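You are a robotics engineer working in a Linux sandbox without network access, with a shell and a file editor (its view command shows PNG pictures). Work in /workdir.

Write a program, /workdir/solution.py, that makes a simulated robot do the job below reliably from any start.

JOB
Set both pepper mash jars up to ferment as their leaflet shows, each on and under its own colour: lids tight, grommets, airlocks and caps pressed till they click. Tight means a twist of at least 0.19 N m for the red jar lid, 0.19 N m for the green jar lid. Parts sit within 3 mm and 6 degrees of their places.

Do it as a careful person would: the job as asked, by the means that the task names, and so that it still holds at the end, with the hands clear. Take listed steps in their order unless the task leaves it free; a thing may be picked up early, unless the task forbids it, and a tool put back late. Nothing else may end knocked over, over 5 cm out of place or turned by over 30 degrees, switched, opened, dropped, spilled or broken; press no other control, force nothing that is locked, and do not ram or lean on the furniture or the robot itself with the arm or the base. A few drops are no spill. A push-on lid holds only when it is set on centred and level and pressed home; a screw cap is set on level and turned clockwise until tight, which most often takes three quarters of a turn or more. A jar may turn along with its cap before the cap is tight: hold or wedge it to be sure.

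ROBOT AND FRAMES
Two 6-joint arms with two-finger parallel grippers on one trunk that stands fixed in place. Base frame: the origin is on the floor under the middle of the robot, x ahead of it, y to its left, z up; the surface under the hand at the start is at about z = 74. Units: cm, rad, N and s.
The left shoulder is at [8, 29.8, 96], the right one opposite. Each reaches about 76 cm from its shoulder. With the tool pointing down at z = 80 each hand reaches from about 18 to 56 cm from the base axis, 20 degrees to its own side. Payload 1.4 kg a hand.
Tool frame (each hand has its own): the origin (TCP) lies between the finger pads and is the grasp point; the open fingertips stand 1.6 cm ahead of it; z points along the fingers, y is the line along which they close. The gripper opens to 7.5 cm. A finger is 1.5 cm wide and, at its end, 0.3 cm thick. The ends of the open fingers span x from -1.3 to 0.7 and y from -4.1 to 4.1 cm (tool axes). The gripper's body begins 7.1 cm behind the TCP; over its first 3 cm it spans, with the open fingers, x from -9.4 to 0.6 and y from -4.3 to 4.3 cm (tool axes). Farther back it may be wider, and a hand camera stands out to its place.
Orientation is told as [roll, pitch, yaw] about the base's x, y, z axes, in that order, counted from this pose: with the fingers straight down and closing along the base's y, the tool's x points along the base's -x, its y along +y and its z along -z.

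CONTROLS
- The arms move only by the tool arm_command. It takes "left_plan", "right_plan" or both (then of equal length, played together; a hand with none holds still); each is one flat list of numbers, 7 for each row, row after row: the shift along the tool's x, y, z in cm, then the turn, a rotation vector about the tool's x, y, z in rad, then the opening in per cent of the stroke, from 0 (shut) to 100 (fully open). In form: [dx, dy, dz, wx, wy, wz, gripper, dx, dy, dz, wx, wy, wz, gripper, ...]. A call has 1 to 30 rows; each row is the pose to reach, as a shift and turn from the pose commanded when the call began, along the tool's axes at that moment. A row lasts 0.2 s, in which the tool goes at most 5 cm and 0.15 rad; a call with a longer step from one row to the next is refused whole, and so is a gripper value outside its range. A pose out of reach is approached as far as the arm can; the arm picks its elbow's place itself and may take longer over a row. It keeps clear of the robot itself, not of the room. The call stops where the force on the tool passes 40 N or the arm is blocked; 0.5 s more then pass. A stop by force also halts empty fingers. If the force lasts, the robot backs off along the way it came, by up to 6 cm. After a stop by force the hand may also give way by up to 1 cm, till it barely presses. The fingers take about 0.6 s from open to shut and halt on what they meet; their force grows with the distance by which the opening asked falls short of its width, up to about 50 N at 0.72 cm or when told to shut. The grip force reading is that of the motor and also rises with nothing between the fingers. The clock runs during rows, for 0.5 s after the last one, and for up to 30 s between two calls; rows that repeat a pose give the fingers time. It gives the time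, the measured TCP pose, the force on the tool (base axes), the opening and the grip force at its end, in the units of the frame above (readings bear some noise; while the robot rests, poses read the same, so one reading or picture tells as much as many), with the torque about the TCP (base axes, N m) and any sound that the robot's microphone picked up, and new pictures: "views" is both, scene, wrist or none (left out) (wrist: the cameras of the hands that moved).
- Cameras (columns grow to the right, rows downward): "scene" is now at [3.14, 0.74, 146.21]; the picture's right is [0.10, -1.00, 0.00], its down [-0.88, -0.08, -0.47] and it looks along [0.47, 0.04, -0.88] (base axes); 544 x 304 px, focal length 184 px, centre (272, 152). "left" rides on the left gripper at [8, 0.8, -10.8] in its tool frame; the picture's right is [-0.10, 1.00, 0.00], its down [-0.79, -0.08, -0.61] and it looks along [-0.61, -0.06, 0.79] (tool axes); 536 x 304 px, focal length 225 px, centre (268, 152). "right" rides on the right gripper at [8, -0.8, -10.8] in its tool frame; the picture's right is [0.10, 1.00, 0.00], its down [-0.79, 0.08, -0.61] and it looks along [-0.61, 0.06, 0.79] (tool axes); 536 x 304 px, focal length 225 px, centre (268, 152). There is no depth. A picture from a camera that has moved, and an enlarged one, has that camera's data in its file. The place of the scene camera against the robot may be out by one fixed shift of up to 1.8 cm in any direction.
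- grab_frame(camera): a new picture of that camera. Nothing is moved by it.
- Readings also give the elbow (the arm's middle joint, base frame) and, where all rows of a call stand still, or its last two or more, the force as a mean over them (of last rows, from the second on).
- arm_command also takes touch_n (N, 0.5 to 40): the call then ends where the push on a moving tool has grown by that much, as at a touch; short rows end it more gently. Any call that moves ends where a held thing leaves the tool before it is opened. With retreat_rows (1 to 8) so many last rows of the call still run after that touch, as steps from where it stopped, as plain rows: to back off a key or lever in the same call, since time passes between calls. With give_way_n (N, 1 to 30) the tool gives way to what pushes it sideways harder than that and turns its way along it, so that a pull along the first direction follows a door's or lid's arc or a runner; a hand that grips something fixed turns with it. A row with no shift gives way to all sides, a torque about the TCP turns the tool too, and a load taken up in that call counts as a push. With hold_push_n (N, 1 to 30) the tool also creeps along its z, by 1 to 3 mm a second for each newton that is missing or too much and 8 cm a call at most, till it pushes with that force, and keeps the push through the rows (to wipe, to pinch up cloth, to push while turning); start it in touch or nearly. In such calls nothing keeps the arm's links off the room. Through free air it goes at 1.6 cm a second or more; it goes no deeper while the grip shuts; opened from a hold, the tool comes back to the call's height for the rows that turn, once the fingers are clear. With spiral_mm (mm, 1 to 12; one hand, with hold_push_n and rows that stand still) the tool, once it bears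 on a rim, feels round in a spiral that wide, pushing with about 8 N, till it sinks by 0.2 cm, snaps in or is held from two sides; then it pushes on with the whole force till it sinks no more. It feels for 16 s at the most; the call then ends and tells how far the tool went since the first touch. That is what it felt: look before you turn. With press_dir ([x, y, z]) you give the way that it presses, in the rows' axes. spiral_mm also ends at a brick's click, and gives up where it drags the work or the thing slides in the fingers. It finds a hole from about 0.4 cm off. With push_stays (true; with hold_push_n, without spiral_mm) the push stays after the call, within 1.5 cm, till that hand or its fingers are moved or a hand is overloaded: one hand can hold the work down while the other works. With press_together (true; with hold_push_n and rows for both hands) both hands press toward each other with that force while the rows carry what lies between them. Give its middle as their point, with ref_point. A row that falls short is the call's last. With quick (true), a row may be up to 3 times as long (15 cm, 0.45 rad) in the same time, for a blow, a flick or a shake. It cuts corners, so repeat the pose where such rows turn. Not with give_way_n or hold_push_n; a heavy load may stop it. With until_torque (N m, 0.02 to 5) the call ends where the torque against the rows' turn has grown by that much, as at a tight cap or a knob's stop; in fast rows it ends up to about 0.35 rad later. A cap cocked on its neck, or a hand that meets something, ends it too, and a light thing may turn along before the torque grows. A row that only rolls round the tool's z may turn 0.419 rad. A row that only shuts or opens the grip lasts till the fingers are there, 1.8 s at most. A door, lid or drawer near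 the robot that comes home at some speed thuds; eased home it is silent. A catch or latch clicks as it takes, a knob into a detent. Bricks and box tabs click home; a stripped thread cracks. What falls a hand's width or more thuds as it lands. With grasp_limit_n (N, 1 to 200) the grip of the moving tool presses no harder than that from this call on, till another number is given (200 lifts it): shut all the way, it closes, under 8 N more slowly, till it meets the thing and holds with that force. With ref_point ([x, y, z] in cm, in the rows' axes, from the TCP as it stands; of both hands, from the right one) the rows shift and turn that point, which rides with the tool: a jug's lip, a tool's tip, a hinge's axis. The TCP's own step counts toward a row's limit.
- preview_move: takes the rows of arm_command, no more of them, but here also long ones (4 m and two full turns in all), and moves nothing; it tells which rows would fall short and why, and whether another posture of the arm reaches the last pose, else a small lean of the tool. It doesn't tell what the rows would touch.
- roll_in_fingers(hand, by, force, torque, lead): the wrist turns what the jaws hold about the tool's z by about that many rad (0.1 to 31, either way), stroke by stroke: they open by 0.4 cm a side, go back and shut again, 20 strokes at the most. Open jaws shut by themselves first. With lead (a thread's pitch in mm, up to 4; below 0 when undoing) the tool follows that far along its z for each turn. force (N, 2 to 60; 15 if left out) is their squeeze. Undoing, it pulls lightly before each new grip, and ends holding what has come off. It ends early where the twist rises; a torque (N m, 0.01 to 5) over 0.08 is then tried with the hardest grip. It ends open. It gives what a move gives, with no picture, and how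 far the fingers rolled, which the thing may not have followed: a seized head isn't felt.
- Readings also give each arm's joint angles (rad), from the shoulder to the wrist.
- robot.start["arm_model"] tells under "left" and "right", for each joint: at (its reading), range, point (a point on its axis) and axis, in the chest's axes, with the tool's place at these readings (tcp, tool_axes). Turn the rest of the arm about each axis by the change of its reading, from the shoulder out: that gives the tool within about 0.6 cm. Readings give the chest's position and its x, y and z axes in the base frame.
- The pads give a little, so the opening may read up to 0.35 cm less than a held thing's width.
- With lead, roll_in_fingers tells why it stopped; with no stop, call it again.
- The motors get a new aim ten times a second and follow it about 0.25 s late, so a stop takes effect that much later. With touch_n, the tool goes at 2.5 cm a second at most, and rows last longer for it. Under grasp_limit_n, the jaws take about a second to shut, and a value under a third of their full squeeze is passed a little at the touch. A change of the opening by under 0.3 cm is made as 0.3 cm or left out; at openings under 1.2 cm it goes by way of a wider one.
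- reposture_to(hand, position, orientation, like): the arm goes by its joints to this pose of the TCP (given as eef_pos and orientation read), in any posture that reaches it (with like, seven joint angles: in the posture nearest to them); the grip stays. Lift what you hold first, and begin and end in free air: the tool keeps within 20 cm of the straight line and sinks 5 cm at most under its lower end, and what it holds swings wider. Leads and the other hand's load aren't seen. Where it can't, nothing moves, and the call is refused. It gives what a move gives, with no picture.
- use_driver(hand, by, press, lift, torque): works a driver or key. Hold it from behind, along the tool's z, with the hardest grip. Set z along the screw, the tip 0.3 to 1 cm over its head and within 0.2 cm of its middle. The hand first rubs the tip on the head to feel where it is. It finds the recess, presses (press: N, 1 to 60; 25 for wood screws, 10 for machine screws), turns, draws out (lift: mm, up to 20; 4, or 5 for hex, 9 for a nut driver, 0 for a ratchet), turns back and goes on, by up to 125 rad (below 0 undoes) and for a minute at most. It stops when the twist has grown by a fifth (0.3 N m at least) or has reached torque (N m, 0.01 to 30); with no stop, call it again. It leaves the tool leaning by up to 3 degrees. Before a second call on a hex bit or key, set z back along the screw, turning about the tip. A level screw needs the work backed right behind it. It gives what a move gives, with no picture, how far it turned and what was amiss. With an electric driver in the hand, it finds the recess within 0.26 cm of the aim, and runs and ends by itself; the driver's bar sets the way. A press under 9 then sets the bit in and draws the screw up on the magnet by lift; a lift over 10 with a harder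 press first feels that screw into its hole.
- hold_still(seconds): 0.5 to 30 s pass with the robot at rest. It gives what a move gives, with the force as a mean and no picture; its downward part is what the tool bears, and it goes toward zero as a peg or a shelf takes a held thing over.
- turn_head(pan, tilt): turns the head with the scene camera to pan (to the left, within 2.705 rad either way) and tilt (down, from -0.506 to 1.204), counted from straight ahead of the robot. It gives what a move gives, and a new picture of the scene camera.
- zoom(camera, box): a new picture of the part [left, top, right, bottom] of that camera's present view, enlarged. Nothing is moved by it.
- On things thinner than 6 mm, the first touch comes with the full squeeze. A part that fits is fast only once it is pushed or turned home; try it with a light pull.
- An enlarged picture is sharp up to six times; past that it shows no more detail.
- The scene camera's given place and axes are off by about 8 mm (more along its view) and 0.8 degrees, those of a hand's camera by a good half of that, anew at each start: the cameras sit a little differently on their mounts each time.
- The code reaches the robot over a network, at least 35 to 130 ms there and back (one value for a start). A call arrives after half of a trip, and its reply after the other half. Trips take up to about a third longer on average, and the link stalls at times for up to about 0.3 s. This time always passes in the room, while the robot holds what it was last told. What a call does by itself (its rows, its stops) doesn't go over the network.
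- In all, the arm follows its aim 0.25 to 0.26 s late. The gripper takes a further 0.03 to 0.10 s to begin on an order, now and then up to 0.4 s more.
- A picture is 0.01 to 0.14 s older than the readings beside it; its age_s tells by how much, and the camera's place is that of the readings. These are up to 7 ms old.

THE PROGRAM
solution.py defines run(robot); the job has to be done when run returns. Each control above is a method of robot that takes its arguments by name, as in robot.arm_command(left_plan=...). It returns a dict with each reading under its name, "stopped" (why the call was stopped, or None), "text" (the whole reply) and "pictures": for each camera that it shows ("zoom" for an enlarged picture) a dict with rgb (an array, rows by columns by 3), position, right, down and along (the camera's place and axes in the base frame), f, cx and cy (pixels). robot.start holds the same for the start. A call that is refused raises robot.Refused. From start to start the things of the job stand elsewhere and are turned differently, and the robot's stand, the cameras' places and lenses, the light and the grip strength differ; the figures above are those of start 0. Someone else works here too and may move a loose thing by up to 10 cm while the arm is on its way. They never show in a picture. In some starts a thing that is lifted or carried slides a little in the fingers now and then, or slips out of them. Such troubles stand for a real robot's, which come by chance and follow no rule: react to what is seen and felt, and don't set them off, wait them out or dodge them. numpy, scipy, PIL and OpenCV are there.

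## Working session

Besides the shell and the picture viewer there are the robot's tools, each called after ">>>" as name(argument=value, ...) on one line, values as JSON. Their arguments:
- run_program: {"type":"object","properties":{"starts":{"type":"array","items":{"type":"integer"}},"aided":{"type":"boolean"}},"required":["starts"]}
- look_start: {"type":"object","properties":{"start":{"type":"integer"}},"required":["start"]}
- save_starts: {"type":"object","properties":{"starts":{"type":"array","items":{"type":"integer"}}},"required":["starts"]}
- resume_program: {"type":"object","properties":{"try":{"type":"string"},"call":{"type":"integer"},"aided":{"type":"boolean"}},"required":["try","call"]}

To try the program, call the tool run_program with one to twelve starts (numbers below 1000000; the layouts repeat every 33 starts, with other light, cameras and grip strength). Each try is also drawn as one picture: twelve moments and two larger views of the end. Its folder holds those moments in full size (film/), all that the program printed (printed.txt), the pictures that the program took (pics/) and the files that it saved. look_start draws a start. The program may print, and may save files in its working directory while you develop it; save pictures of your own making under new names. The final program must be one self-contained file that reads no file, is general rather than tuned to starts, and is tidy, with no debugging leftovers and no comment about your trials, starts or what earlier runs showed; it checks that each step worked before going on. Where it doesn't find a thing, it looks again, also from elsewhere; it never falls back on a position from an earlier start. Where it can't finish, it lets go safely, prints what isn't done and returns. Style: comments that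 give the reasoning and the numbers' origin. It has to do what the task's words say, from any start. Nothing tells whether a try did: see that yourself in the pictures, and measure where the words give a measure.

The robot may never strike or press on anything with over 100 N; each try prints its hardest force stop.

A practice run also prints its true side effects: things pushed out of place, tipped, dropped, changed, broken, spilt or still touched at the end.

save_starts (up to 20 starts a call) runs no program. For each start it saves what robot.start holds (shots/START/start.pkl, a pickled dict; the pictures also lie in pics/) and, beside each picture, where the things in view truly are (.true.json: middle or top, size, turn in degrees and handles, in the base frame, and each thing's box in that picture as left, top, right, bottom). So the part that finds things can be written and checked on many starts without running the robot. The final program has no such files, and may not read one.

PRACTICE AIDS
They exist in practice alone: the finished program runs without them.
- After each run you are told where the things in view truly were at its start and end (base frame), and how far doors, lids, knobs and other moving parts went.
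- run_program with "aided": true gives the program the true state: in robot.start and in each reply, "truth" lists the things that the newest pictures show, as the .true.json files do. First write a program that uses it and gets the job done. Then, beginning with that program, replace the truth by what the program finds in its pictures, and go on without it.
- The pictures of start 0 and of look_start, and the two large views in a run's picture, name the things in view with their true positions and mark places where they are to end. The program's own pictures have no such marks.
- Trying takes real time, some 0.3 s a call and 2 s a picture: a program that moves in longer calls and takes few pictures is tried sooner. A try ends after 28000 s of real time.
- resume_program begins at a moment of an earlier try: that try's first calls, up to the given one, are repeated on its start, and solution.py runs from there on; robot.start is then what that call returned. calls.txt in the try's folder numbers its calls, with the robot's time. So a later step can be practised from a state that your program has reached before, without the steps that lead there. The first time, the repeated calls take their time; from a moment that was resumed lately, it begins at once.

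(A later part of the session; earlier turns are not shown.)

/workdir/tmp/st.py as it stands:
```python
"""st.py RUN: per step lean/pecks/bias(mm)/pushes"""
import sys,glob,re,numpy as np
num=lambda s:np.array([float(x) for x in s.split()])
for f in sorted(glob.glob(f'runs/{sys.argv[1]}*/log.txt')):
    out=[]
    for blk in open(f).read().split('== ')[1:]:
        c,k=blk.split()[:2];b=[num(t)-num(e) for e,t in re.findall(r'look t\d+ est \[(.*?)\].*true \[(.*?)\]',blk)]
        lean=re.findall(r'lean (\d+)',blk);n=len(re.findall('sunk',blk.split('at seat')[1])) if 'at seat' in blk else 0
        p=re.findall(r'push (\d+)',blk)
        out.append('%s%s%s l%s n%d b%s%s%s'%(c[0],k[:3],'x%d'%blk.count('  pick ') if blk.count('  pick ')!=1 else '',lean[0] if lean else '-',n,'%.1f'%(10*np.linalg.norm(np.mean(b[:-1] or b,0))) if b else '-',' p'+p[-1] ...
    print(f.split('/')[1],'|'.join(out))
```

```bash
cd /workdir && cp -r src old/src_ctx9a && python3 tmp/st.py 027 | head -120
```

```text
027_start14 abel l- n0 b-|rjar l20 n1 b0.5|gjar l30 n2 b0.6|rwei l20 n2 b1.0|gweix2 l39 n2 b1.1|rlid l39 n1 b0.5|glid l30 n1 b0.3|rgro l20 n1 b0.3 p22|ggro l27 n2 b0.4 p22|rair l65 n1 b0.4 p22|gairx2 l64 n1 b0.4 p22|rbel l30 n1 b0.4|gbel l45 n1 b0.6|rcap l45 n1 b0.3 p17|gcap l44 n1 b0.6 p8
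027_start15 rjar l30 n1 b0.4|gjar l40 n4 b1.0|rwei l30 n2 b0.2|gwei l46 n2 b1.4|rlid l29 n1 b0.1|glid l35 n7 b1.3|rgro l30 n1 b0.7 p22|ggro l45 n1 b0.5 p22|rair l75 n1 b0.6 p17|gairx4 l69 n1 b0.6 p22|rbel l40 n1 b0.7|gbel l56 n1 b0.3|rcap l35 n1 b0.4 p8|gcap l39 n2 b0.3 p17
027_start16 rjar l34 n6 b1.6|gjar l45 n1 b1.4|rweix2 l49 n2 b0.6|gweix2 l44 n2 b1.1|rlid l35 n2 b0.2|glid l46 n1 b0.5|rgro l36 n1 b0.8 p22|ggro l46 n1 b0.5 p22|rairx2 l65 n1 b0.9 p22|gairx3 l65 n1 b0.9 p22|rbel l50 n1 b0.5|gbelx2 l51 n1 b0.3|rcap l40 n1 b0.3 p17|gcap l53 n2 b0.6 p8
027_start17 rjar l55 n4 b8.1 !!|rjar l44 n4 b1.0|gjar l30 n3 b1.3|rwei l39 n2 b3.9|gwei l30 n2 b1.1|rlid l35 n12 b3.5 !!|rlid l34 n7 b2.6|glid l26 n1 b0.8|rgro l30 n1 b0.3 p22|ggro l36 n1 b0.3 p17|rair l- n0 b- !!|rair l- n0 b- !!|rair l70 n1 b0.4 p22|gairx2 l71 n1 b0.6 p22|rbel l39 n1 b0.6|gbel l50 n1 b0.5|rcap l35 n1 b0.3 p17|gcap l30 n1 b0.3 p17
027_start18 rjar l61 n1 b0.8|gjar l30 n1 b0.7|rwei l40 n2 b1.0|gwei l39 n2 b0.8|rlid l35 n1 b0.4|glid l35 n1 b0.4|rgro l25 n1 b1.1 p22|ggro l34 n1 b0.4 p17|rairx2 l69 n1 b0.9 p17|gairx3 l65 n1 b0.4 p22|rbel l30 n1 b1.7|gbel l40 n1 b0.1|rcap l35 n1 b0.3 p17|gcap l39 n1 b0.1 p8
027_start19 rjar l20 n3 b0.6|gjar l30 n1 b0.4|rwei l19 n2 b1.2|gwei l45 n2 b0.8|rlid l19 n1 b0.4|glid l19 n1 b0.4|rgro l11 n2 b0.4 p22|ggro l35 n1 b0.1 p22|rair l55 n1 b0.4 p22|gairx3 l70 n1 b0.5 p22|rbel l20 n1 b0.3|gbel l30 n1 b0.6|rcap l34 n1 b0.3 p8|gcap l24 n1 b0.2 p8
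027_start33 ared l- n0 b- !!|rjar l9 n1 b0.3|gjar l20 n1 b0.3|rwei l20 n2 b0.9|gwei l45 n2 b0.7|rlid l10 n1 b0.6|glid l20 n1 b0.5|rgro l- n0 b- !!|rgro l20 n1 b0.7 p22|ggro l35 n1 b0.4 p22|rairx2 l66 n1 b0.2 p17|gairx2 l65 n1 b0.1 p22|rbel l45 n1 b0.5|gbel l16 n1 b0.1|rcap l24 n1 b0.4 p8|gcap l29 n1 b0.1 p8
027_start34 rjar l44 n1 b0.3|gjar l30 n1 b0.4|rwei l19 n2 b1.0|gwei l25 n2 b0.3|rlid l20 n1 b0.3|glid l24 n1 b0.3|rgro l24 n1 b0.2 p22|ggro l- n0 b- !!|ggro l35 n1 b0.5 p22|rair l75 n1 b1.1 p22|gairx2 l74 n1 b0.7 p22|rbel l39 n1 b1.0|gbel l30 n1 b0.3|rcap l39 n1 b0.5 p8|gcap l29 n1 b0.3 p8
027_start35 abel l- n0 b-|rjar l20 n1 b0.5|gjar l40 n3 b0.5|rwei l30 n2 b0.5|gwei l30 n2 b0.2|rlid l20 n1 b0.3|glid l25 n1 b0.1|rgro l30 n1 b0.6 p22|ggro l30 n1 b0.4 p17|rairx2 l60 n1 b0.9 p22|gairx4 l74 n1 b0.4 p22|rbel l24 n1 b0.8|gbel l35 n1 b0.1|rcap l25 n1 b0.5 p8|gcap l30 n1 b0.6 p8
027_start40 rjar l- n0 b- !!|rjar l9 n1 b0.6|gjar l30 n1 b0.7|rwei l20 n2 b0.2|gwei l29 n2 b0.9|rlid l24 n1 b0.8|glid l25 n1 b0.9|rgro l- n0 b- !!|rgro l26 n1 b0.7 p22|ggro l19 n1 b0.6 p22|rairx2 l65 n1 b0.9 p22|gairx3 l- n0 b- !!|gair l56 n1 b0.8 p22|rbel l49 n1 b0.5|gbel l45 n1 b0.3|rcap l20 n1 b0.9 p17|gcap l25 n1 b0.7 p8
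027_start44 rjar l35 n1 b0.8|gjar l45 n1 b1.8|rwei l35 n2 b0.7|gwei l52 n2 b0.3|rlid l34 n1 b0.3|glid l45 n1 b0.2|rgro l35 n1 b0.6 p22|ggro l44 n1 b0.2 p27|rairx2 l69 n1 b0.9 p17|gairx2 l70 n1 b0.5 p22|rbel l40 n1 b0.7|gbel l49 n1 b0.4|rcap l40 n1 b0.9 p8|gcap l- n0 b- !!|gcap l53 n1 b0.8 p8
027_start9 rjar l40 n1 b1.4|gjar l- n0 b- !!|gjar l35 n1 b1.0|rwei l44 n2 b0.6|gwei l30 n2 b1.5|rlid l44 n1 b0.4|glid l40 n4 b1.3|rgro l40 n1 b0.4 p22|ggro l44 n1 b0.6 p22|rairx2 l50 n1 b0.4 p17|gairx2 l69 n1 b0.9 p22|rbel l45 n1 b0.6|gbel l35 n1 b0.3|rcap l53 n1 b0.7 p8|gcap l35 n1 b0.4 p8
```

View /workdir/runs/027_start17/film.png

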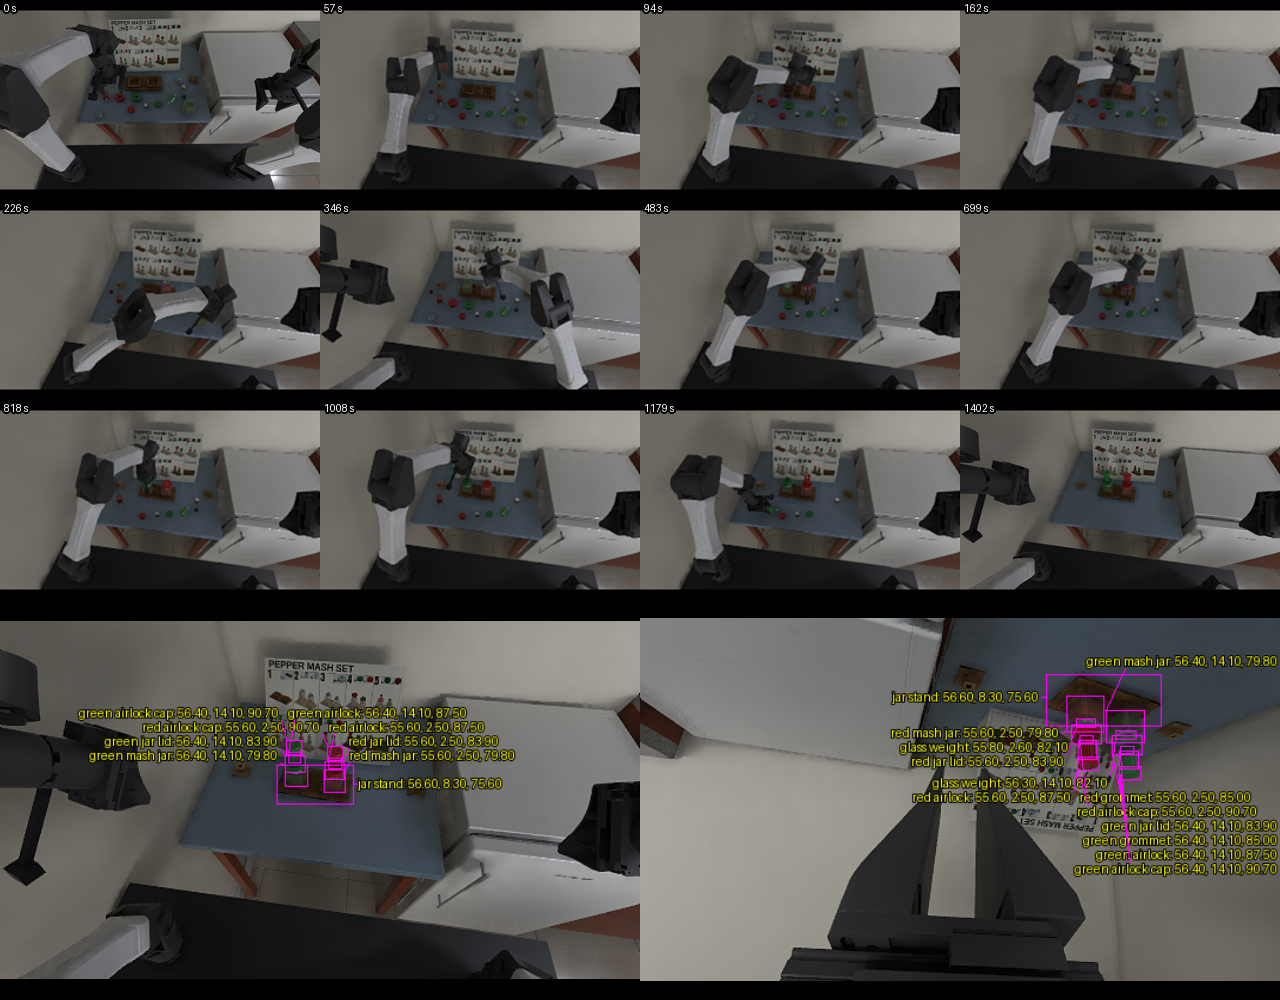

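```bash
cd /workdir && cat src/k_fit.py
```

```text
# ---------------------------------------------------------------------------
# Fitting a part
# ---------------------------------------------------------------------------

# The leaflet's steps: the part, what it goes on, and heights of its bottom over that thing's
# bottom, measured in pictures: where it first can touch, under which it surely has gone in,
# where it is let go, and where it is home.
STEPS = [("jar", "stand", 3.15, 2.65, 1.1, 1.2), ("weight", "jar", 9.15, 8.65, 5.9, 5.82),
         ("lid", "jar", 9.15, 8.7, 8.25, 7.8), ("grommet", "lid", 1.73, 1.55, 1.25, 1.31),
         ("airlock", "grommet", 1.5, 0.9, -0.2, -0.15), ("bell", "airlock", 6.7, 6.2, 5.2, 3.1),
         ("cap", "airlock", 6.7, 6.35, 5.9, 5.85)]
BORE = {"weight": 2.12, "bell": 1.55}  # the radius of the mouth that a part is sunk into
PLAY = {"jar": 0.1, "weight": 0.5, "bell": 0.15}  # how far a part that is home can be off its seat's axis
# Where a part is tried in turn, in cm from where the pictures put its seat. A jar is also turned,
# since pictures tell its turn to 2 degrees or so and its pocket allows no more.
PECKS = [(0, 0)] * 2 + [(r * np.cos(2.4 * i), r * np.sin(2.4 * i)) for i, r in enumerate(np.linspace(0.1, 0.3, 11))]
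JAR_PECKS = [(0, 0)] * 4 + PECKS[:-4]
JAR_TURNS = np.radians([0, 3.5, -3.5, 0, 7, -7, 0, 2.5, -2.5, 0, 2.5, -2.5, 0])
LET_SINK = 0.45  # how far the fingers open in a mouth
FINGERTIPS = Grip(1.3, 0, 1.52)  # on a grommet or a cap; this far apart they stand beside the grommet's hole
PUSHES = (8, 17, 22, 27, 32)  # N; the fits click at 20 N at the most
# The twist is read from the motors. A lid that runs free reads 0.08 to 0.2 N m, mostly friction
# of the joints, so a reading that has grown by 0.3 N m is well over the 0.19 N m that are asked for.
FREE_TWIST, RISE, TIGHT = 0.14, 0.11, 0.3


class Seat:
    """The place of one part."""

    def __init__(self, colour, under, kind, mouth, inside, release, home):
        self.colour, self.under, self.kind = colour, under, kind
        self.mouth, self.inside, self.release, self.home = mouth, inside, release, home
        self.centre = shift(POCKET_X * (1 if colour == "green" else -1), POCKET_Y) if kind == "jar" else np.eye(4)
        self.part, self.failures = None, 0
        self.fast = self.done = False  # fast: the part has clicked in or is on its thread

    @property
    def host(self):
        return self.under.part if isinstance(self.under, Seat) else self.under

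    def at(self, height):
        return self.host.pose @ self.centre @ frame(p=np.multiply.outer(height, UP))

    def miss(self):
        """The part's distance from the seat's axis, its height in the host, and its tilt in degrees."""
        pose = inverse(self.at(0)) @ self.part.pose
        return np.hypot(*pose[:2, 3]), pose[2, 3], np.degrees(np.arccos(min(pose[2, 2], 1.0)))

    def has_taken(self):
        """Whether the part is far enough in to be left there."""
        off, height, tilt = self.miss()
        return self.fast or (off < 0.35 + PLAY.get(self.kind, 0) and height < self.inside + 0.15 and tilt < 12)

    def settle(self, height, doubt=0.02):
        """A part that is in stands upright on the seat's axis, more exactly than a picture can tell."""
        own, play = inverse(self.at(0)) @ self.part.pose, PLAY.get(self.kind, 0.01)
        yaw = np.arctan2(own[1, 0], own[0, 0])
        if self.kind == "jar":  # square to its pocket
            yaw, own[:2, 3] = yaw - wrap(yaw, np.pi / 2), 0.6 * own[:2, 3]
        own = frame(turn(2, yaw), np.r_[np.clip(own[:2, 3], -play, play), height])
        self.part.put(self.host, self.at(0) @ own, spread(0.6 * min(play, 0.15), doubt, 0.05, 1.0))


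class Fitting:
    """One hand at work at a seat."""

    def __init__(self, bench, seat):
        self.bench, self.seat, self.stack = bench, seat, bench.stack(seat.host)
        self.hand = self.hold = None  # the tool's pose in the part's frame
        self.spin = self.stroke = 0.0
        self.jar = seat
        while self.jar.kind != "jar":
            self.jar = self.jar.under

    def tool(self, height, turned=0.0):
        """The tool's pose with the part at that height, and turned clockwise by so much."""
        return spun(self.seat.at(height), self.spin - turned) @ self.hold

    @property
    def bottom(self):
        return inverse(self.hold)[:3, 3]

    @property
    def height(self):
        return carry(inverse(self.seat.at(0)) @ self.hand.pose, self.bottom)[2]

    def look(self, wide=False):
        part = self.seat.part
        met = see(self.bench, self.hand, part, self.seat.host, wide=wide)
        if self.hand.held:
            self.hold = inverse(part.local)
        return met

    def shaken(self):
        """After a touch, the part may have slid in the fingers, the jar in its pocket and the stand on the table."""
        self.bench.belief.loosen(self.stack[0], spread(0.04, 0, 0, 0.3))
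        if self.hand.held:
            self.bench.belief.loosen(self.seat.part, SLIDE / 2)
        if self.jar.done:
            self.jar.settle(self.jar.home)

    def choose_spin(self, opening):
        seat = self.seat
        spins = np.arange(4) * np.pi / 2 if seat.kind == "jar" else SPINS
        score = np.minimum(*[ease(self.bench, self.hand, spun(seat.at(height), spins) @ self.hold, opening, self.stack + [seat.part])
                             for height in (seat.release, seat.mouth + 1.5)])
        if seat.kind == "lid":  # as long a stroke as the arm makes with ease
            strokes = np.minimum.accumulate([np.roll(score, steps) for steps in range(19)])
            steps = max(np.count_nonzero(strokes.max(1) > 0.45) - 1, 4)
            score, self.stroke = strokes[steps], steps * SPINS[1]
        if score.max() <= 0:
            raise Trouble(f"the hand can't get at the place of the {seat.part.name}")
        self.spin = spins[np.argmax(score)]

    def lowest(self):
        """How low the part can be taken. The fingers must keep off the rim of a mouth, also as they open."""
        seat = self.seat
        if seat.kind not in BORE:
            return seat.release
        slices = finger_points(self.hand.grasp.width + LET_SINK)
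        fingers = carry(self.hold, np.linspace(slices[:, :-1], slices[:, 1:], 8).reshape(-1, 3))
        too_wide = fingers[np.hypot(fingers[:, 0], fingers[:, 1]) > BORE[seat.kind] - 0.25]
        return max(seat.release, seat.mouth - too_wide[:, 2].min() + (0.7 if seat.kind == "bell" else 0.1))

    def take_aim(self, height, over, aside=(0, 0), within=0.05):
        """Hovers over the height till a picture shows that nothing is left to correct."""
        for _ in range(3):
            self.look()
            if not self.hand.take_aim(shift(*aside) @ self.tool(height), self.bottom, over, within):
                break

    def bring(self):
        """Fetches the part and lowers it into the mouth. If it stays on the rim, it is lifted and aimed anew."""
        bench, seat = self.bench, self.seat
        hand = self.hand = fetch(bench, seat)
        seat.part, self.hold = hand.held, inverse(hand.held.local)
        self.choose_spin(hand.grasp.opening)
        bench.travel(hand, self.tool(seat.mouth + 1.6))
        self.shaken()
        bench.belief.loosen(seat.part, SLIDE)
        self.look(wide=True)
        for aside, self.spin in zip(JAR_PECKS if seat.kind == "jar" else PECKS, self.spin + JAR_TURNS * (seat.kind == "jar")):
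            hand.glide(self.tool(seat.mouth + 0.6), speed=3)
            self.take_aim(seat.mouth, 0.6, aside, 0.05 if seat.kind in ("grommet", "jar") else 0.07)
            hand.sink(self.bottom, seat.at(max(seat.inside - 0.4, seat.release))[2, 3], within=0.12)
            if seat.kind == "airlock":  # its stem is a tight fit all the way
                self.push(PUSHES[0])
            if self.height < seat.inside:
                break
            self.shaken()
        else:
            if seat.kind != "grommet":  # which finds its hole from this near once it is free
                raise Trouble(f"the {seat.part.name} doesn't go in")
        hand.load = 0.0
        if seat.kind == "weight":  # nothing but the aim centres it
            hand.glide(self.tool(self.lowest() + 0.5), speed=1.5)
            self.take_aim(self.lowest(), 0.5, within=0.05)
            hand.sink(self.bottom, seat.at(self.lowest())[2, 3], within=0.15)
        elif self.height > self.lowest() + 0.2 and seat.kind != "airlock":
            hand.glide(self.tool(self.lowest()), speed=1.5)

    def return_to(self, grip, opening):
        """Brings empty fingers to where they hold or press the part in the seat."""
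        bench, seat = self.bench, self.seat
        score = np.array([seat_ease(bench, hand, grip, seat) * (1 + 0.5 * (hand is self.hand)) for hand in bench.hands])
        side, lean, _ = np.unravel_index(np.argmax(score), score.shape)
        hand = self.hand = bench.hands[side]
        self.hold, hand.opening = grip.holds[lean], opening
        self.choose_spin(opening)
        bench.make_way(hand)
        bench.travel(hand, self.tool(seat.miss()[1] + 1.1))
        self.look(wide=True)
        height = seat.miss()[1]
        hand.take_aim(self.tool(height), self.bottom, 0.8, within=0.08)
        hand.sink(self.bottom, seat.at(height)[2, 3], within=0.15)

    def take_hold(self):
        """Shuts the fingers on the part in the seat, which is round, so its turn can be set at will."""
        part = self.seat.part
        part.pose = spun(frame(self.seat.at(0)[:3, :3], part.pose[:3, 3]), self.spin)
        close_on(self.hand, part, STANDING[part.kind][0])
        self.hold = inverse(part.local)

    def push(self, force):
        """Presses down and lets up in one call, since a call that ends pressed counts as blocked."""
        share = np.array([0.2, 0.4, 0.6, 0.8, 1, 1, 1, 1, 0.75, 0.5, 0.25, 0])
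        start = self.height
        heights = start + (min(start, self.seat.home) - 0.15 - start) * np.maximum.accumulate(share)
        try:
            self.hand.follow(self.hand.reach(self.tool(heights))[0], push=force * share, at=self.bottom)
        except Overload:
            pass  # the arm has given all that it can in this posture
        self.shaken()

    def press_home(self):
        for force in PUSHES:
            self.push(force)
            self.seat.fast |= "snap" in self.hand.sounds
            if self.seat.fast:
                return
        raise Trouble(f"the {self.seat.part.name} hasn't clicked")

    def twist(self):
        hand = self.hand
        return (hand.moment + np.cross(hand.pose[:3, 3] - self.seat.part.middle, hand.force) / 100)[2]

    def screw(self):
        """Turns the lid in small steps till it is tight. The pocket holds the square jar,
        and a push of 8 N keeps the lid on its thread and the stand on the table."""
        hand, hold = self.hand, self.hold
        turned, strained, free = 0.0, 0.0, [FREE_TWIST] * 3
        self.seat.fast = True
        while len(free) < 130:  # three turns
            if turned > self.stroke - 0.03:
                self.release()
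                self.look()
                self.hold, back = hold, np.linspace(turned, 0, int(turned / 0.13) + 2)
                hand.follow(hand.reach(self.tool(self.seat.miss()[1], back))[0])
                self.take_hold()
                turned = 0.0
            step = min(0.05 if strained else 0.14, self.stroke - turned)
            hand.follow(hand.reach(self.tool(self.height, turned + step * np.array([0.5, 1.0])))[0], push=8, at=self.bottom)
            turned += step
            rise = self.twist() - np.median(free)
            if rise < RISE:
                free.append(self.twist())
            strained = strained + step if rise > RISE or (strained and turned < 0.2) else 0.0
            # If the twist stays up without growing, the stand has begun to slide round.
            if rise > TIGHT or (strained > 0.5 and rise > 0.2):
                return
            if strained > 0.8:
                break
        raise Trouble(f"the {self.seat.part.name} doesn't get tight")

    def release(self):
        hand, seat = self.hand, self.seat
        if seat.kind == "lid":
            hand.follow(np.tile(hand.angles, (2, 1)), push=np.array([4, 0]), at=self.bottom)
            let_go(hand, seat.host, np.zeros(6), by=2)
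            seat.settle(seat.miss()[1], doubt=0.15)
            self.bench.belief.loosen(self.stack[0], spread(0.1, 0, 0, 1))
        elif seat.kind in BORE:  # the part sinks home by itself
            let_go(hand, seat.host, np.zeros(6), by=LET_SINK)
            seat.settle(seat.home, doubt=0.2)
            hand.glide(shift(z=2.5) @ hand.pose, speed=2.5)
        else:
            let_go(hand, seat.host, spread(0.08, 0.15, 2, 1))
        self.shaken()

    def check(self):
        """A part that is down in its seat is upright and centred by it, so its height tells most."""
        seat = self.seat
        withdraw(self.hand)
        self.look()
        off, height, tilt = seat.miss()
        if abs(height - seat.home) > (0.4 if seat.kind == "lid" else 0.6) or off > 0.7 or tilt > 10:
            raise Trouble(f"the {seat.part.name} doesn't sit right")
        seat.settle(height if seat.kind in ("lid", "cap") else seat.home, doubt=0.04)
        seat.done = True


def fit_part(bench, seat):
    """Does one step of the leaflet for one jar, or finishes it after a try that broke off."""
    work, kind = Fitting(bench, seat), seat.kind
    for hand in bench.hands:
        hand.sounds = ""
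    if not (seat.part in bench.known and seat.has_taken()) or kind in ("jar", "weight", "bell"):
        work.bring()
    elif kind in ("lid", "airlock"):
        work.return_to(STANDING[kind][0], STANDING[kind][0].opening)
        work.take_hold()
    if kind == "lid":
        work.screw()
    elif kind == "airlock":
        work.press_home()
    if work.hand:
        work.release()
    if kind in ("grommet", "cap"):
        if work.hand:
            withdraw(work.hand)
        work.return_to(FINGERTIPS, FINGERTIPS.width)
        work.press_home()
    work.check()
```

```bash
cd /workdir && cut -c1-200 runs/027_start17/log.txt | head -150
```

```text
survey #4 t9 missing []
bearings #10 table [-0.54 -1.51] stand err [array([1.23, 0.53])] [array([-1.7,  0.9, -1.3,  0. , -1.8, -1.7]), array([-0.6,  1.7, -2.6,  0.6, -0.9,  2.3])]
== red jar t36 call 24
  pick red jar [73.96 36.25 78.57] left [ 0.9  55.    0.    0.98] #10
    jar yaw-hand: est 30.1 true 30.1
    jar yaw-hand lifted: est 30.0 true 28.9
    picked gap 4.72 hold err [-0.06  0.03 -0.09  0.37  0.08  0.02] t60
  at seat left lean 55 gap 4.72 stroke 0 r 58
  look t67 est [-0.36 -0.03] z 4.27 tilt 2.7 | true [-1.03  0.49] z 4.30 tilt 1/0 #15 met 0.26 0.73
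  look t69 est [-0.18  0.06] z 3.46 tilt 0.5 | true [-0.83  0.49] z 3.30 tilt 4/0 #16 met 0.32 0.68
  look t74 est [ 0.13 -0.11] z 3.77 tilt 0.4 | true [-0.53  0.29] z 3.60 tilt 3/0 #17 met 0.34 0.74
  sunk(aim 0, 2) False t77 est [ 0.04 -0.05] z 3.10 tilt 0.1  
  look t78 est [-0.23  0.11] z 3.37 tilt 0.4 | true [-0.93  0.49] z 3.10 tilt 4/0 #18 met 0.29 0.73
  look t81 est [ 0.1  -0.02] z 3.58 tilt 0.6 | true [-0.63  0.39] z 3.40 tilt 3/0 #19 met 0.41 0.70
  sunk(aim 0, 2) False t84 est [ 0.1  -0.02] z 3.16 tilt 0.4  
  look t86 est [-0.03 -0.02] z 3.78 tilt 0.2 | true [-0.63  0.59] z 3.50 tilt 4/0 #20 met 0.31 0.71
  look t88 est [ 0.17 -0.04] z 3.81 tilt 0.7 | true [-0.43  0.49] z 3.70 tilt 4/0 #21 met 0.33 0.70
  look t91 est [ 0.15 -0.05] z 3.81 tilt 0.7 | true [-0.53  0.39] z 3.70 tilt 4/0 #22 met 0.34 0.72
  sunk(aim 1, 2) False t95 est [ 0.06 -0.01] z 3.07 tilt 0.2  
  look t96 est [-0.1   0.07] z 3.40 tilt 0.1 | true [-0.83  0.49] z 3.20 tilt 5/0 #23 met 0.25 0.67
TROUBLE the red jar has slid in the fingers #25 call 91 ['bring', 'take_aim', 'look', 'see', 'see']
  sunk(aim 2, 6) False t118 est [12.27 34.32] z -0.23 tilt 0.3  
survey #28 t126 missing []
== red jar t126 call 114
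  pick red jar [70.07 36.98 78.58] left [ 1.29 45.    0.    0.98] #28
    jar yaw-hand: est 30.1 true 24.9
    jar yaw-hand lifted: est 30.1 true 24.8
    picked gap 4.69 hold err [ 0.02 -0.01  0.06  0.41  0.67 -0.05] t147
  at seat left lean 44 gap 4.69 stroke 0 r 58
  look t154 est [-0.42  0.17] z 4.36 tilt 0.4 | true [-0.73  0.39] z 4.20 tilt 1/0 #33 met 0.54 0.73
  look t156 est [-0.02 -0.03] z 3.87 tilt 0.3 | true [-0.33  0.09] z 3.70 tilt 1/0 #34 met 0.52 0.77
  look t160 est [ 0.17 -0.12] z 3.86 tilt 0.5 | true [-0.13 -0.01] z 3.70 tilt 1/0 #35 met 0.51 0.75
  sunk(aim 0, 2) False t163 est [ 0.29 -0.22] z 3.10 tilt 0.4  
  look t164 est [-0.23  0.13] z 3.56 tilt 0.6 | true [-0.53  0.29] z 3.40 tilt 1/0 #36 met 0.49 0.72
  look t168 est [ 0.16 -0.08] z 3.78 tilt 0.4 | true [-0.13 -0.01] z 3.70 tilt 0/0 #37 met 0.52 0.74
  sunk(aim 0, 2) False t170 est [ 0.21 -0.13] z 2.89 tilt 0.1  
  look t172 est [-0.15 -0.04] z 3.68 tilt 0.2 | true [0.07 0.05] z 3.40 tilt 1/0 #38 met 0.50 0.43
  look t174 est [ 0.2  -0.08] z 3.85 tilt 0.6 | true [ 0.37 -0.05] z 3.60 tilt 1/0 #39 met 0.50 0.53
  look t176 est [ 0.13 -0.05] z 3.62 tilt 0.7 | true [0.27 0.05] z 3.30 tilt 1/0 #40 met 0.49 0.69
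  sunk(aim 4, 1) False t183 est [ 0.15 -0.04] z 3.41 tilt 0.6  
  look t184 est [0.01 0.05] z 3.61 tilt 0.5 | true [ 0.07 -0.05] z 3.30 tilt 0/0 #41 met 0.44 0.72
  look t188 est [ 0.12 -0.1 ] z 3.64 tilt 0.7 | true [ 0.17 -0.15] z 3.40 tilt 0/0 #42 met 0.49 0.72
  look t197 est [ 0.12 -0.06] z 3.61 tilt 0.5 | true [ 0.17 -0.15] z 3.40 tilt 0/0 #43 met 0.48 0.71
  sunk(aim 0, 4) True t202 est [-0.04 -0.07] z 2.36 tilt 0.4  
  look t207 est [-0.12 -0.08] z 1.29 tilt 0.3 | true [-0.03 -0.05] z 1.20 tilt 0/0 #44 met 0.51 0.73
== green jar t207 call 198
  pick green jar [ 38.15 -17.09  78.58] left [ 0.99 30.    0.    1.  ] #44
    jar yaw-hand: est 30.1 true 29.5
    jar yaw-hand lifted: est 30.0 true 29.6
    picked gap 4.78 hold err [-0.07  0.04 -0.04 -0.24 -0.31  0.05] t226
  at seat left lean 30 gap 4.78 stroke 0 r 54
  look t232 est [ 0.13 -0.12] z 4.91 tilt 0.8 | true [ 0.27 -0.31] z 4.90 tilt 0/0 #49 met 0.50 0.43
  look t235 est [-0.12 -0.15] z 3.46 tilt 0.1 | true [-0.03 -0.31] z 3.40 tilt 1/0 #50 met 0.69 0.43
  look t238 est [ 0.07 -0.12] z 3.52 tilt 0.3 | true [ 0.17 -0.21] z 3.40 tilt 1/0 #51 met 0.70 0.43
  look t240 est [ 0.08 -0.06] z 3.53 tilt 0.5 | true [ 0.17 -0.21] z 3.40 tilt 1/0 #52 met 0.69 0.42
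  sunk(aim 0, 2) False t243 est [-0.1   0.04] z 2.91 tilt 0.7  
  look t244 est [-0.12 -0.14] z 3.33 tilt 0.3 | true [-0.03 -0.21] z 3.20 tilt 1/0 #53 met 0.60 0.43
  look t248 est [ 0.11 -0.13] z 3.74 tilt 0.5 | true [ 0.17 -0.21] z 3.60 tilt 1/0 #54 met 0.67 0.45
  look t251 est [ 0.14 -0.08] z 3.74 tilt 0.7 | true [ 0.17 -0.21] z 3.60 tilt 1/0 #55 met 0.64 0.46
  sunk(aim 0, 2) False t254 est [-0.09  0.01] z 3.03 tilt 0.7  
  look t256 est [-0.03  0.05] z 3.66 tilt 0.2 | true [-0.03 -0.01] z 3.50 tilt 1/0 #56 met 0.70 0.49
  look t259 est [ 0.08 -0.04] z 3.59 tilt 0.5 | true [ 0.07 -0.11] z 3.50 tilt 0/0 #57 met 0.68 0.46
  sunk(aim 0, 6) False t266 est [-0.04  0.01] z 2.34 tilt 0.5  
  look t271 est [-0.09  0.11] z 1.22 tilt 0.2 | true [-0.03  0.09] z 1.20 tilt 0/0 #58 met 0.46 0.46
== red weight t271 call 261
  pick weight [ 59.58 -13.72  75.09] right [ 0.91 40.    0.    0.98] #58
    picked gap 1.35 hold err [-0.08 -0.04  0.08 -0.15  0.71 -0.29] t295
  at seat right lean 39 gap 1.35 stroke 0 r 61
  look t299 est [-0.31 -0.08] z 10.18 tilt 0.6 | true [0.2 0. ] z 9.90 tilt 1/0 #63 met 0.78 0.32
  look t301 est [-0.36 -0.17] z 9.22 tilt 1.3 | true [ 0.1 -0.1] z 9.00 tilt 2/0 #64 met 0.81 0.34
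  look t306 est [-0.1  -0.12] z 9.20 tilt 0.3 | true [ 0.3 -0.1] z 9.00 tilt 1/0 #65 met 0.72 0.32
  look t309 est [0.01 0.06] z 9.53 tilt 0.7 | true [0.5 0.1] z 9.30 tilt 0/0 #66 met 0.78 0.36
  sunk(aim 0, 6) False t316 est [-0.49 -0.22] z 7.88 tilt 1.8  
  look t317 est [-0.15 -0.17] z 7.40 tilt 0.7 | true [ 0.1 -0.1] z 7.20 tilt 1/0 #67 met 0.72 0.44
  look t329 est [-0.1  -0.06] z 7.03 tilt 0.2 | true [0.2 0. ] z 6.80 tilt 1/0 #68 met 0.77 0.44
  look t340 est [-0.12 -0.07] z 7.23 tilt 0.1 | true [0.2 0. ] z 7.00 tilt 1/0 #69 met 0.70 0.45
  sunk(aim 10, 0) True t351 est [-0.12 -0.05] z 6.97 tilt 0.2  
  before release t351 est [-0.12 -0.05] z 6.97 tilt 0.2 | true [0.2 0. ] z 6.80 tilt 0/0 #69 met -1.00 -1.00
  look t356 est [-0.17 -0.06] z 5.94 tilt 0.0 | true [0.1 0. ] z 5.80 tilt 0/0 #70 met 0.77 0.26
== green weight t356 call 346
  pick weight [35.96 32.72 75.08] left [ 0.93 30.    0.    0.92] #70
    picked gap 1.33 hold err [ 0.05  0.07 -0.02 -0.37 -0.15  0.09] t378
  at seat left lean 30 gap 1.33 stroke 0 r 53
  look t384 est [-0.16 -0.11] z 10.38 tilt 0.2 | true [-0.1 -0.2] z 10.10 tilt 1/0 #75 met 0.76 0.56
  look t386 est [-0.1  -0.02] z 9.52 tilt 0.4 | true [ 0.  -0.1] z 9.30 tilt 1/0 #76 met 0.75 0.49
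  look t388 est [ 0.08 -0.03] z 9.53 tilt 0.2 | true [ 0.2 -0.1] z 9.30 tilt 1/0 #77 met 0.73 0.59
  sunk(aim 0, 2) True t391 est [-0.16  0.05] z 8.31 tilt 1.2  
  look t393 est [-0.13  0.1 ] z 7.05 tilt 0.4 | true [-0.1  0. ] z 6.80 tilt 1/0 #78 met 0.64 0.48
  look t396 est [ 0.11 -0.06] z 7.14 tilt 0.4 | true [ 0.2 -0.1] z 6.90 tilt 1/0 #79 met 0.72 0.49
  sunk(aim 0, 6) False t403 est [-0.31  0.14] z 6.36 tilt 0.8  
  before release t403 est [-0.31  0.14] z 6.36 tilt 0.8 | true [-0.2  0. ] z 6.10 tilt 2/0 #79 met -1.00 -1.00
  look t408 est [-0.33  0.15] z 5.98 tilt 0.0 | true [-0.2  0.1] z 5.80 tilt 0/0 #80 met 0.71 0.53
== red lid t408 call 392
  pick red lid [46.81 22.47 74.86] left [ 0.95 35.    0.    0.97] #80
    picked gap 5.46 hold err [ 0.05 -0.    0.07 -0.06  0.19 -0.14] t425
  at seat left lean 35 gap 5.46 stroke 78 r 58
  look t430 est [-0.03 -0.2 ] z 10.53 tilt 0.4 | true [ 0.3 -0.1] z 10.40 tilt 0/0 yaw 121 174 #85 met 0.93 0.40
  look t432 est [-0.13 -0.03] z 9.64 tilt 0.4 | true [0.2 0.1] z 9.50 tilt 0/0 yaw 121 174 #86 met 0.84 0.31
  look t436 est [ 0.12 -0.02] z 9.73 tilt 0.9 | true [0.5 0. ] z 9.60 tilt 1/0 yaw 121 174 #87 met 0.87 0.35
  sunk(aim 0, 2) False t439 est [ 0.16 -0.  ] z 9.22 tilt 0.7  
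  look t440 est [-0.12 -0.04] z 9.21 tilt 2.5 | true [0.2 0. ] z 9.00 tilt 2/0 yaw 121 174 #88 met 0.80 0.29
  look t443 est [ 0.07 -0.04] z 9.45 tilt 1.1 | true [0.4 0. ] z 9.30 tilt 2/0 yaw 121 174 #89 met 0.75 0.40
  sunk(aim 0, 2) False t446 est [0.01 0.12] z 9.11 tilt 0.8  
  look t447 est [-0.2  -0.04] z 9.44 tilt 3.0 | true [0.1 0. ] z 9.20 tilt 3/0 yaw 120 174 #90 met 0.78 0.36
  look t453 est [ 0.23 -0.17] z 9.99 tilt 1.4 | true [ 0.6 -0.1] z 9.80 tilt 1/0 yaw 120 174 #91 met 0.91 0.36
  look t455 est [ 0.29 -0.04] z 10.02 tilt 1.1 | true [0.6 0. ] z 9.90 tilt 1/0 yaw 121 174 #92 met 0.90 0.39
  sunk(aim 0, 2) False t458 est [0.24 0.07] z 9.18 tilt 0.5  
  look t460 est [-0.    0.09] z 9.33 tilt 2.1 | true [0.3 0.1] z 9.10 tilt 2/0 yaw 120 174 #93 met 0.79 0.40
  look t461 est [-0.03  0.04] z 9.80 tilt 1.5 | true [0.3 0.1] z 9.60 tilt 1/0 yaw 120 174 #94 met 0.80 0.37
  sunk(aim 0, 2) False t464 est [-0.09  0.12] z 9.09 tilt 1.2  
  look t466 est [-0.17  0.04] z 9.30 tilt 2.4 | true [0.2 0.1] z 9.10 tilt 2/0 yaw 120 174 #95 met 0.81 0.43
  look t468 est [ 0.01 -0.19] z 9.44 tilt 1.3 | true [ 0.3 -0.2] z 9.30 tilt 1/0 yaw 120 174 #96 met 0.87 0.37
  sunk(aim 0, 1) False t470 est [-0.08 -0.08] z 9.34 tilt 1.0  
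  look t471 est [-0.07 -0.06] z 9.42 tilt 0.4 | true [0.3 0. ] z 9.30 tilt 0/0 yaw 120 174 #97 met 0.82 0.41
  look t474 est [0.23 0.05] z 9.90 tilt 1.2 | true [0.6 0.1] z 9.80 tilt 1/0 yaw 120 174 #98 met 0.90 0.40
  sunk(aim 0, 2) False t477 est [0.22 0.06] z 9.23 tilt 0.9  
  look t478 est [-0.19  0.01] z 9.38 tilt 1.1 | true [0.2 0.1] z 9.30 tilt 1/0 yaw 120 174 #99 met 0.79 0.40
  look t480 est [-0.12 -0.11] z 9.74 tilt 0.9 | true [ 0.2 -0.1] z 9.60 tilt 1/0 yaw 120 174 #100 met 0.80 0.38
  sunk(aim 0, 2) False t483 est [-0.24 -0.03] z 9.07 tilt 0.7  
  look t484 est [-0.1   0.04] z 9.66 tilt 1.0 | true [0.3 0.1] z 9.60 tilt 1/0 yaw 120 174 #101 met 0.84 0.34
  look t487 est [ 0.21 -0.18] z 9.56 tilt 0.7 | true [ 0.6 -0.1] z 9.50 tilt 1/0 yaw 120 174 #102 met 0.87 0.33
  sunk(aim 0, 2) False t490 est [ 0.34 -0.09] z 9.22 tilt 0.3  
  look t491 est [-0.1   0.01] z 9.43 tilt 0.8 | true [0.3 0.1] z 9.30 tilt 1/0 yaw 120 174 #103 met 0.85 0.40
  look t497 est [-0.02  0.22] z 9.70 tilt 0.8 | true [0.3 0.3] z 9.60 tilt 1/0 yaw 120 174 #104 met 0.85 0.37
  look t500 est [-0.    0.18] z 9.72 tilt 0.9 | true [0.3 0.2] z 9.60 tilt 1/0 yaw 120 174 #105 met 0.83 0.41
  sunk(aim 0, 2) False t503 est [-0.03  0.26] z 9.25 tilt 0.8  
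  look t504 est [-0.15  0.08] z 9.54 tilt 1.0 | true [0.2 0.1] z 9.40 tilt 1/0 yaw 120 174 #106 met 0.83 0.34
  look t506 est [-0.17 -0.23] z 9.36 tilt 1.3 | true [ 0.2 -0.2] z 9.20 tilt 1/0 yaw 120 174 #107 met 0.78 0.41
  look t508 est [-0.11 -0.19] z 9.47 tilt 1.1 | true [ 0.3 -0.1] z 9.30 tilt 1/0 yaw 120 174 #108 met 0.81 0.44
  sunk(aim 0, 1) False t510 est [-0.13 -0.14] z 9.25 tilt 0.9  
  look t511 est [-0.06  0.03] z 9.66 tilt 0.6 | true [0.3 0.1] z 9.60 tilt 0/0 yaw 120 174 #109 met 0.83 0.40
  look t513 est [ 0.37 -0.  ] z 9.68 tilt 0.9 | true [0.7 0. ] z 9.60 tilt 1/0 yaw 120 174 #110 met 0.84 0.40
  sunk(aim 0, 2) False t516 est [0.4  0.01] z 9.30 tilt 0.8  
TROUBLE the red lid has slid in the fingers #111 call 527 ['bring', 'take_aim', 'look', 'see', 'see']
  sunk(aim 0, 1) False t527 est [-19.02 -21.75] z -1.00 tilt 0.2  
survey #114 t537 missing []
== red lid t537 call 544
  pick red lid [ 37.71 -18.44  74.87] left [ 1.35 35.    0.    0.97] #114
    picked gap 5.49 hold err [-0.01  0.01 -0.18  0.54  0.71 -0.11] t556
  at seat left lean 34 gap 5.49 stroke 78 r 57
  look t563 est [ 0.15 -0.24] z 10.35 tilt 0.4 | true [ 0.5 -0.2] z 10.30 tilt 0/0 yaw 150 174 #119 met 0.93 0.41
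  look t565 est [ 0.02 -0.04] z 9.69 tilt 0.3 | true [0.4 0. ] z 9.60 tilt 0/0 yaw 150 174 #120 met 0.87 0.42
  look t567 est [ 0.11 -0.06] z 9.72 tilt 0.6 | true [0.4 0. ] z 9.60 tilt 1/0 yaw 150 174 #121 met 0.91 0.38
  sunk(aim 0, 3) False t571 est [ 0.1  -0.01] z 9.14 tilt 0.2  
  look t572 est [-0.11 -0.03] z 9.55 tilt 2.2 | true [0.2 0. ] z 9.40 tilt 2/0 yaw 150 174 #122 met 0.85 0.44
  look t575 est [ 0.06 -0.09] z 9.64 tilt 1.4 | true [ 0.4 -0.1] z 9.50 tilt 1/0 yaw 150 174 #123 met 0.88 0.39
  sunk(aim 0, 2) False t578 est [0.03 0.06] z 9.17 tilt 0.9  
  look t579 est [ 0.04 -0.02] z 9.76 tilt 0.7 | true [0.4 0. ] z 9.70 tilt 0/0 yaw 150 174 #124 met 0.95 0.39
  look t584 est [ 0.13 -0.05] z 9.55 tilt 0.5 | true [0.5 0. ] z 9.50 tilt 1/0 yaw 150 174 #125 met 0.91 0.41
  sunk(aim 0, 2) False t587 est [ 0.1 -0. ] z 9.18 tilt 0.2  
```

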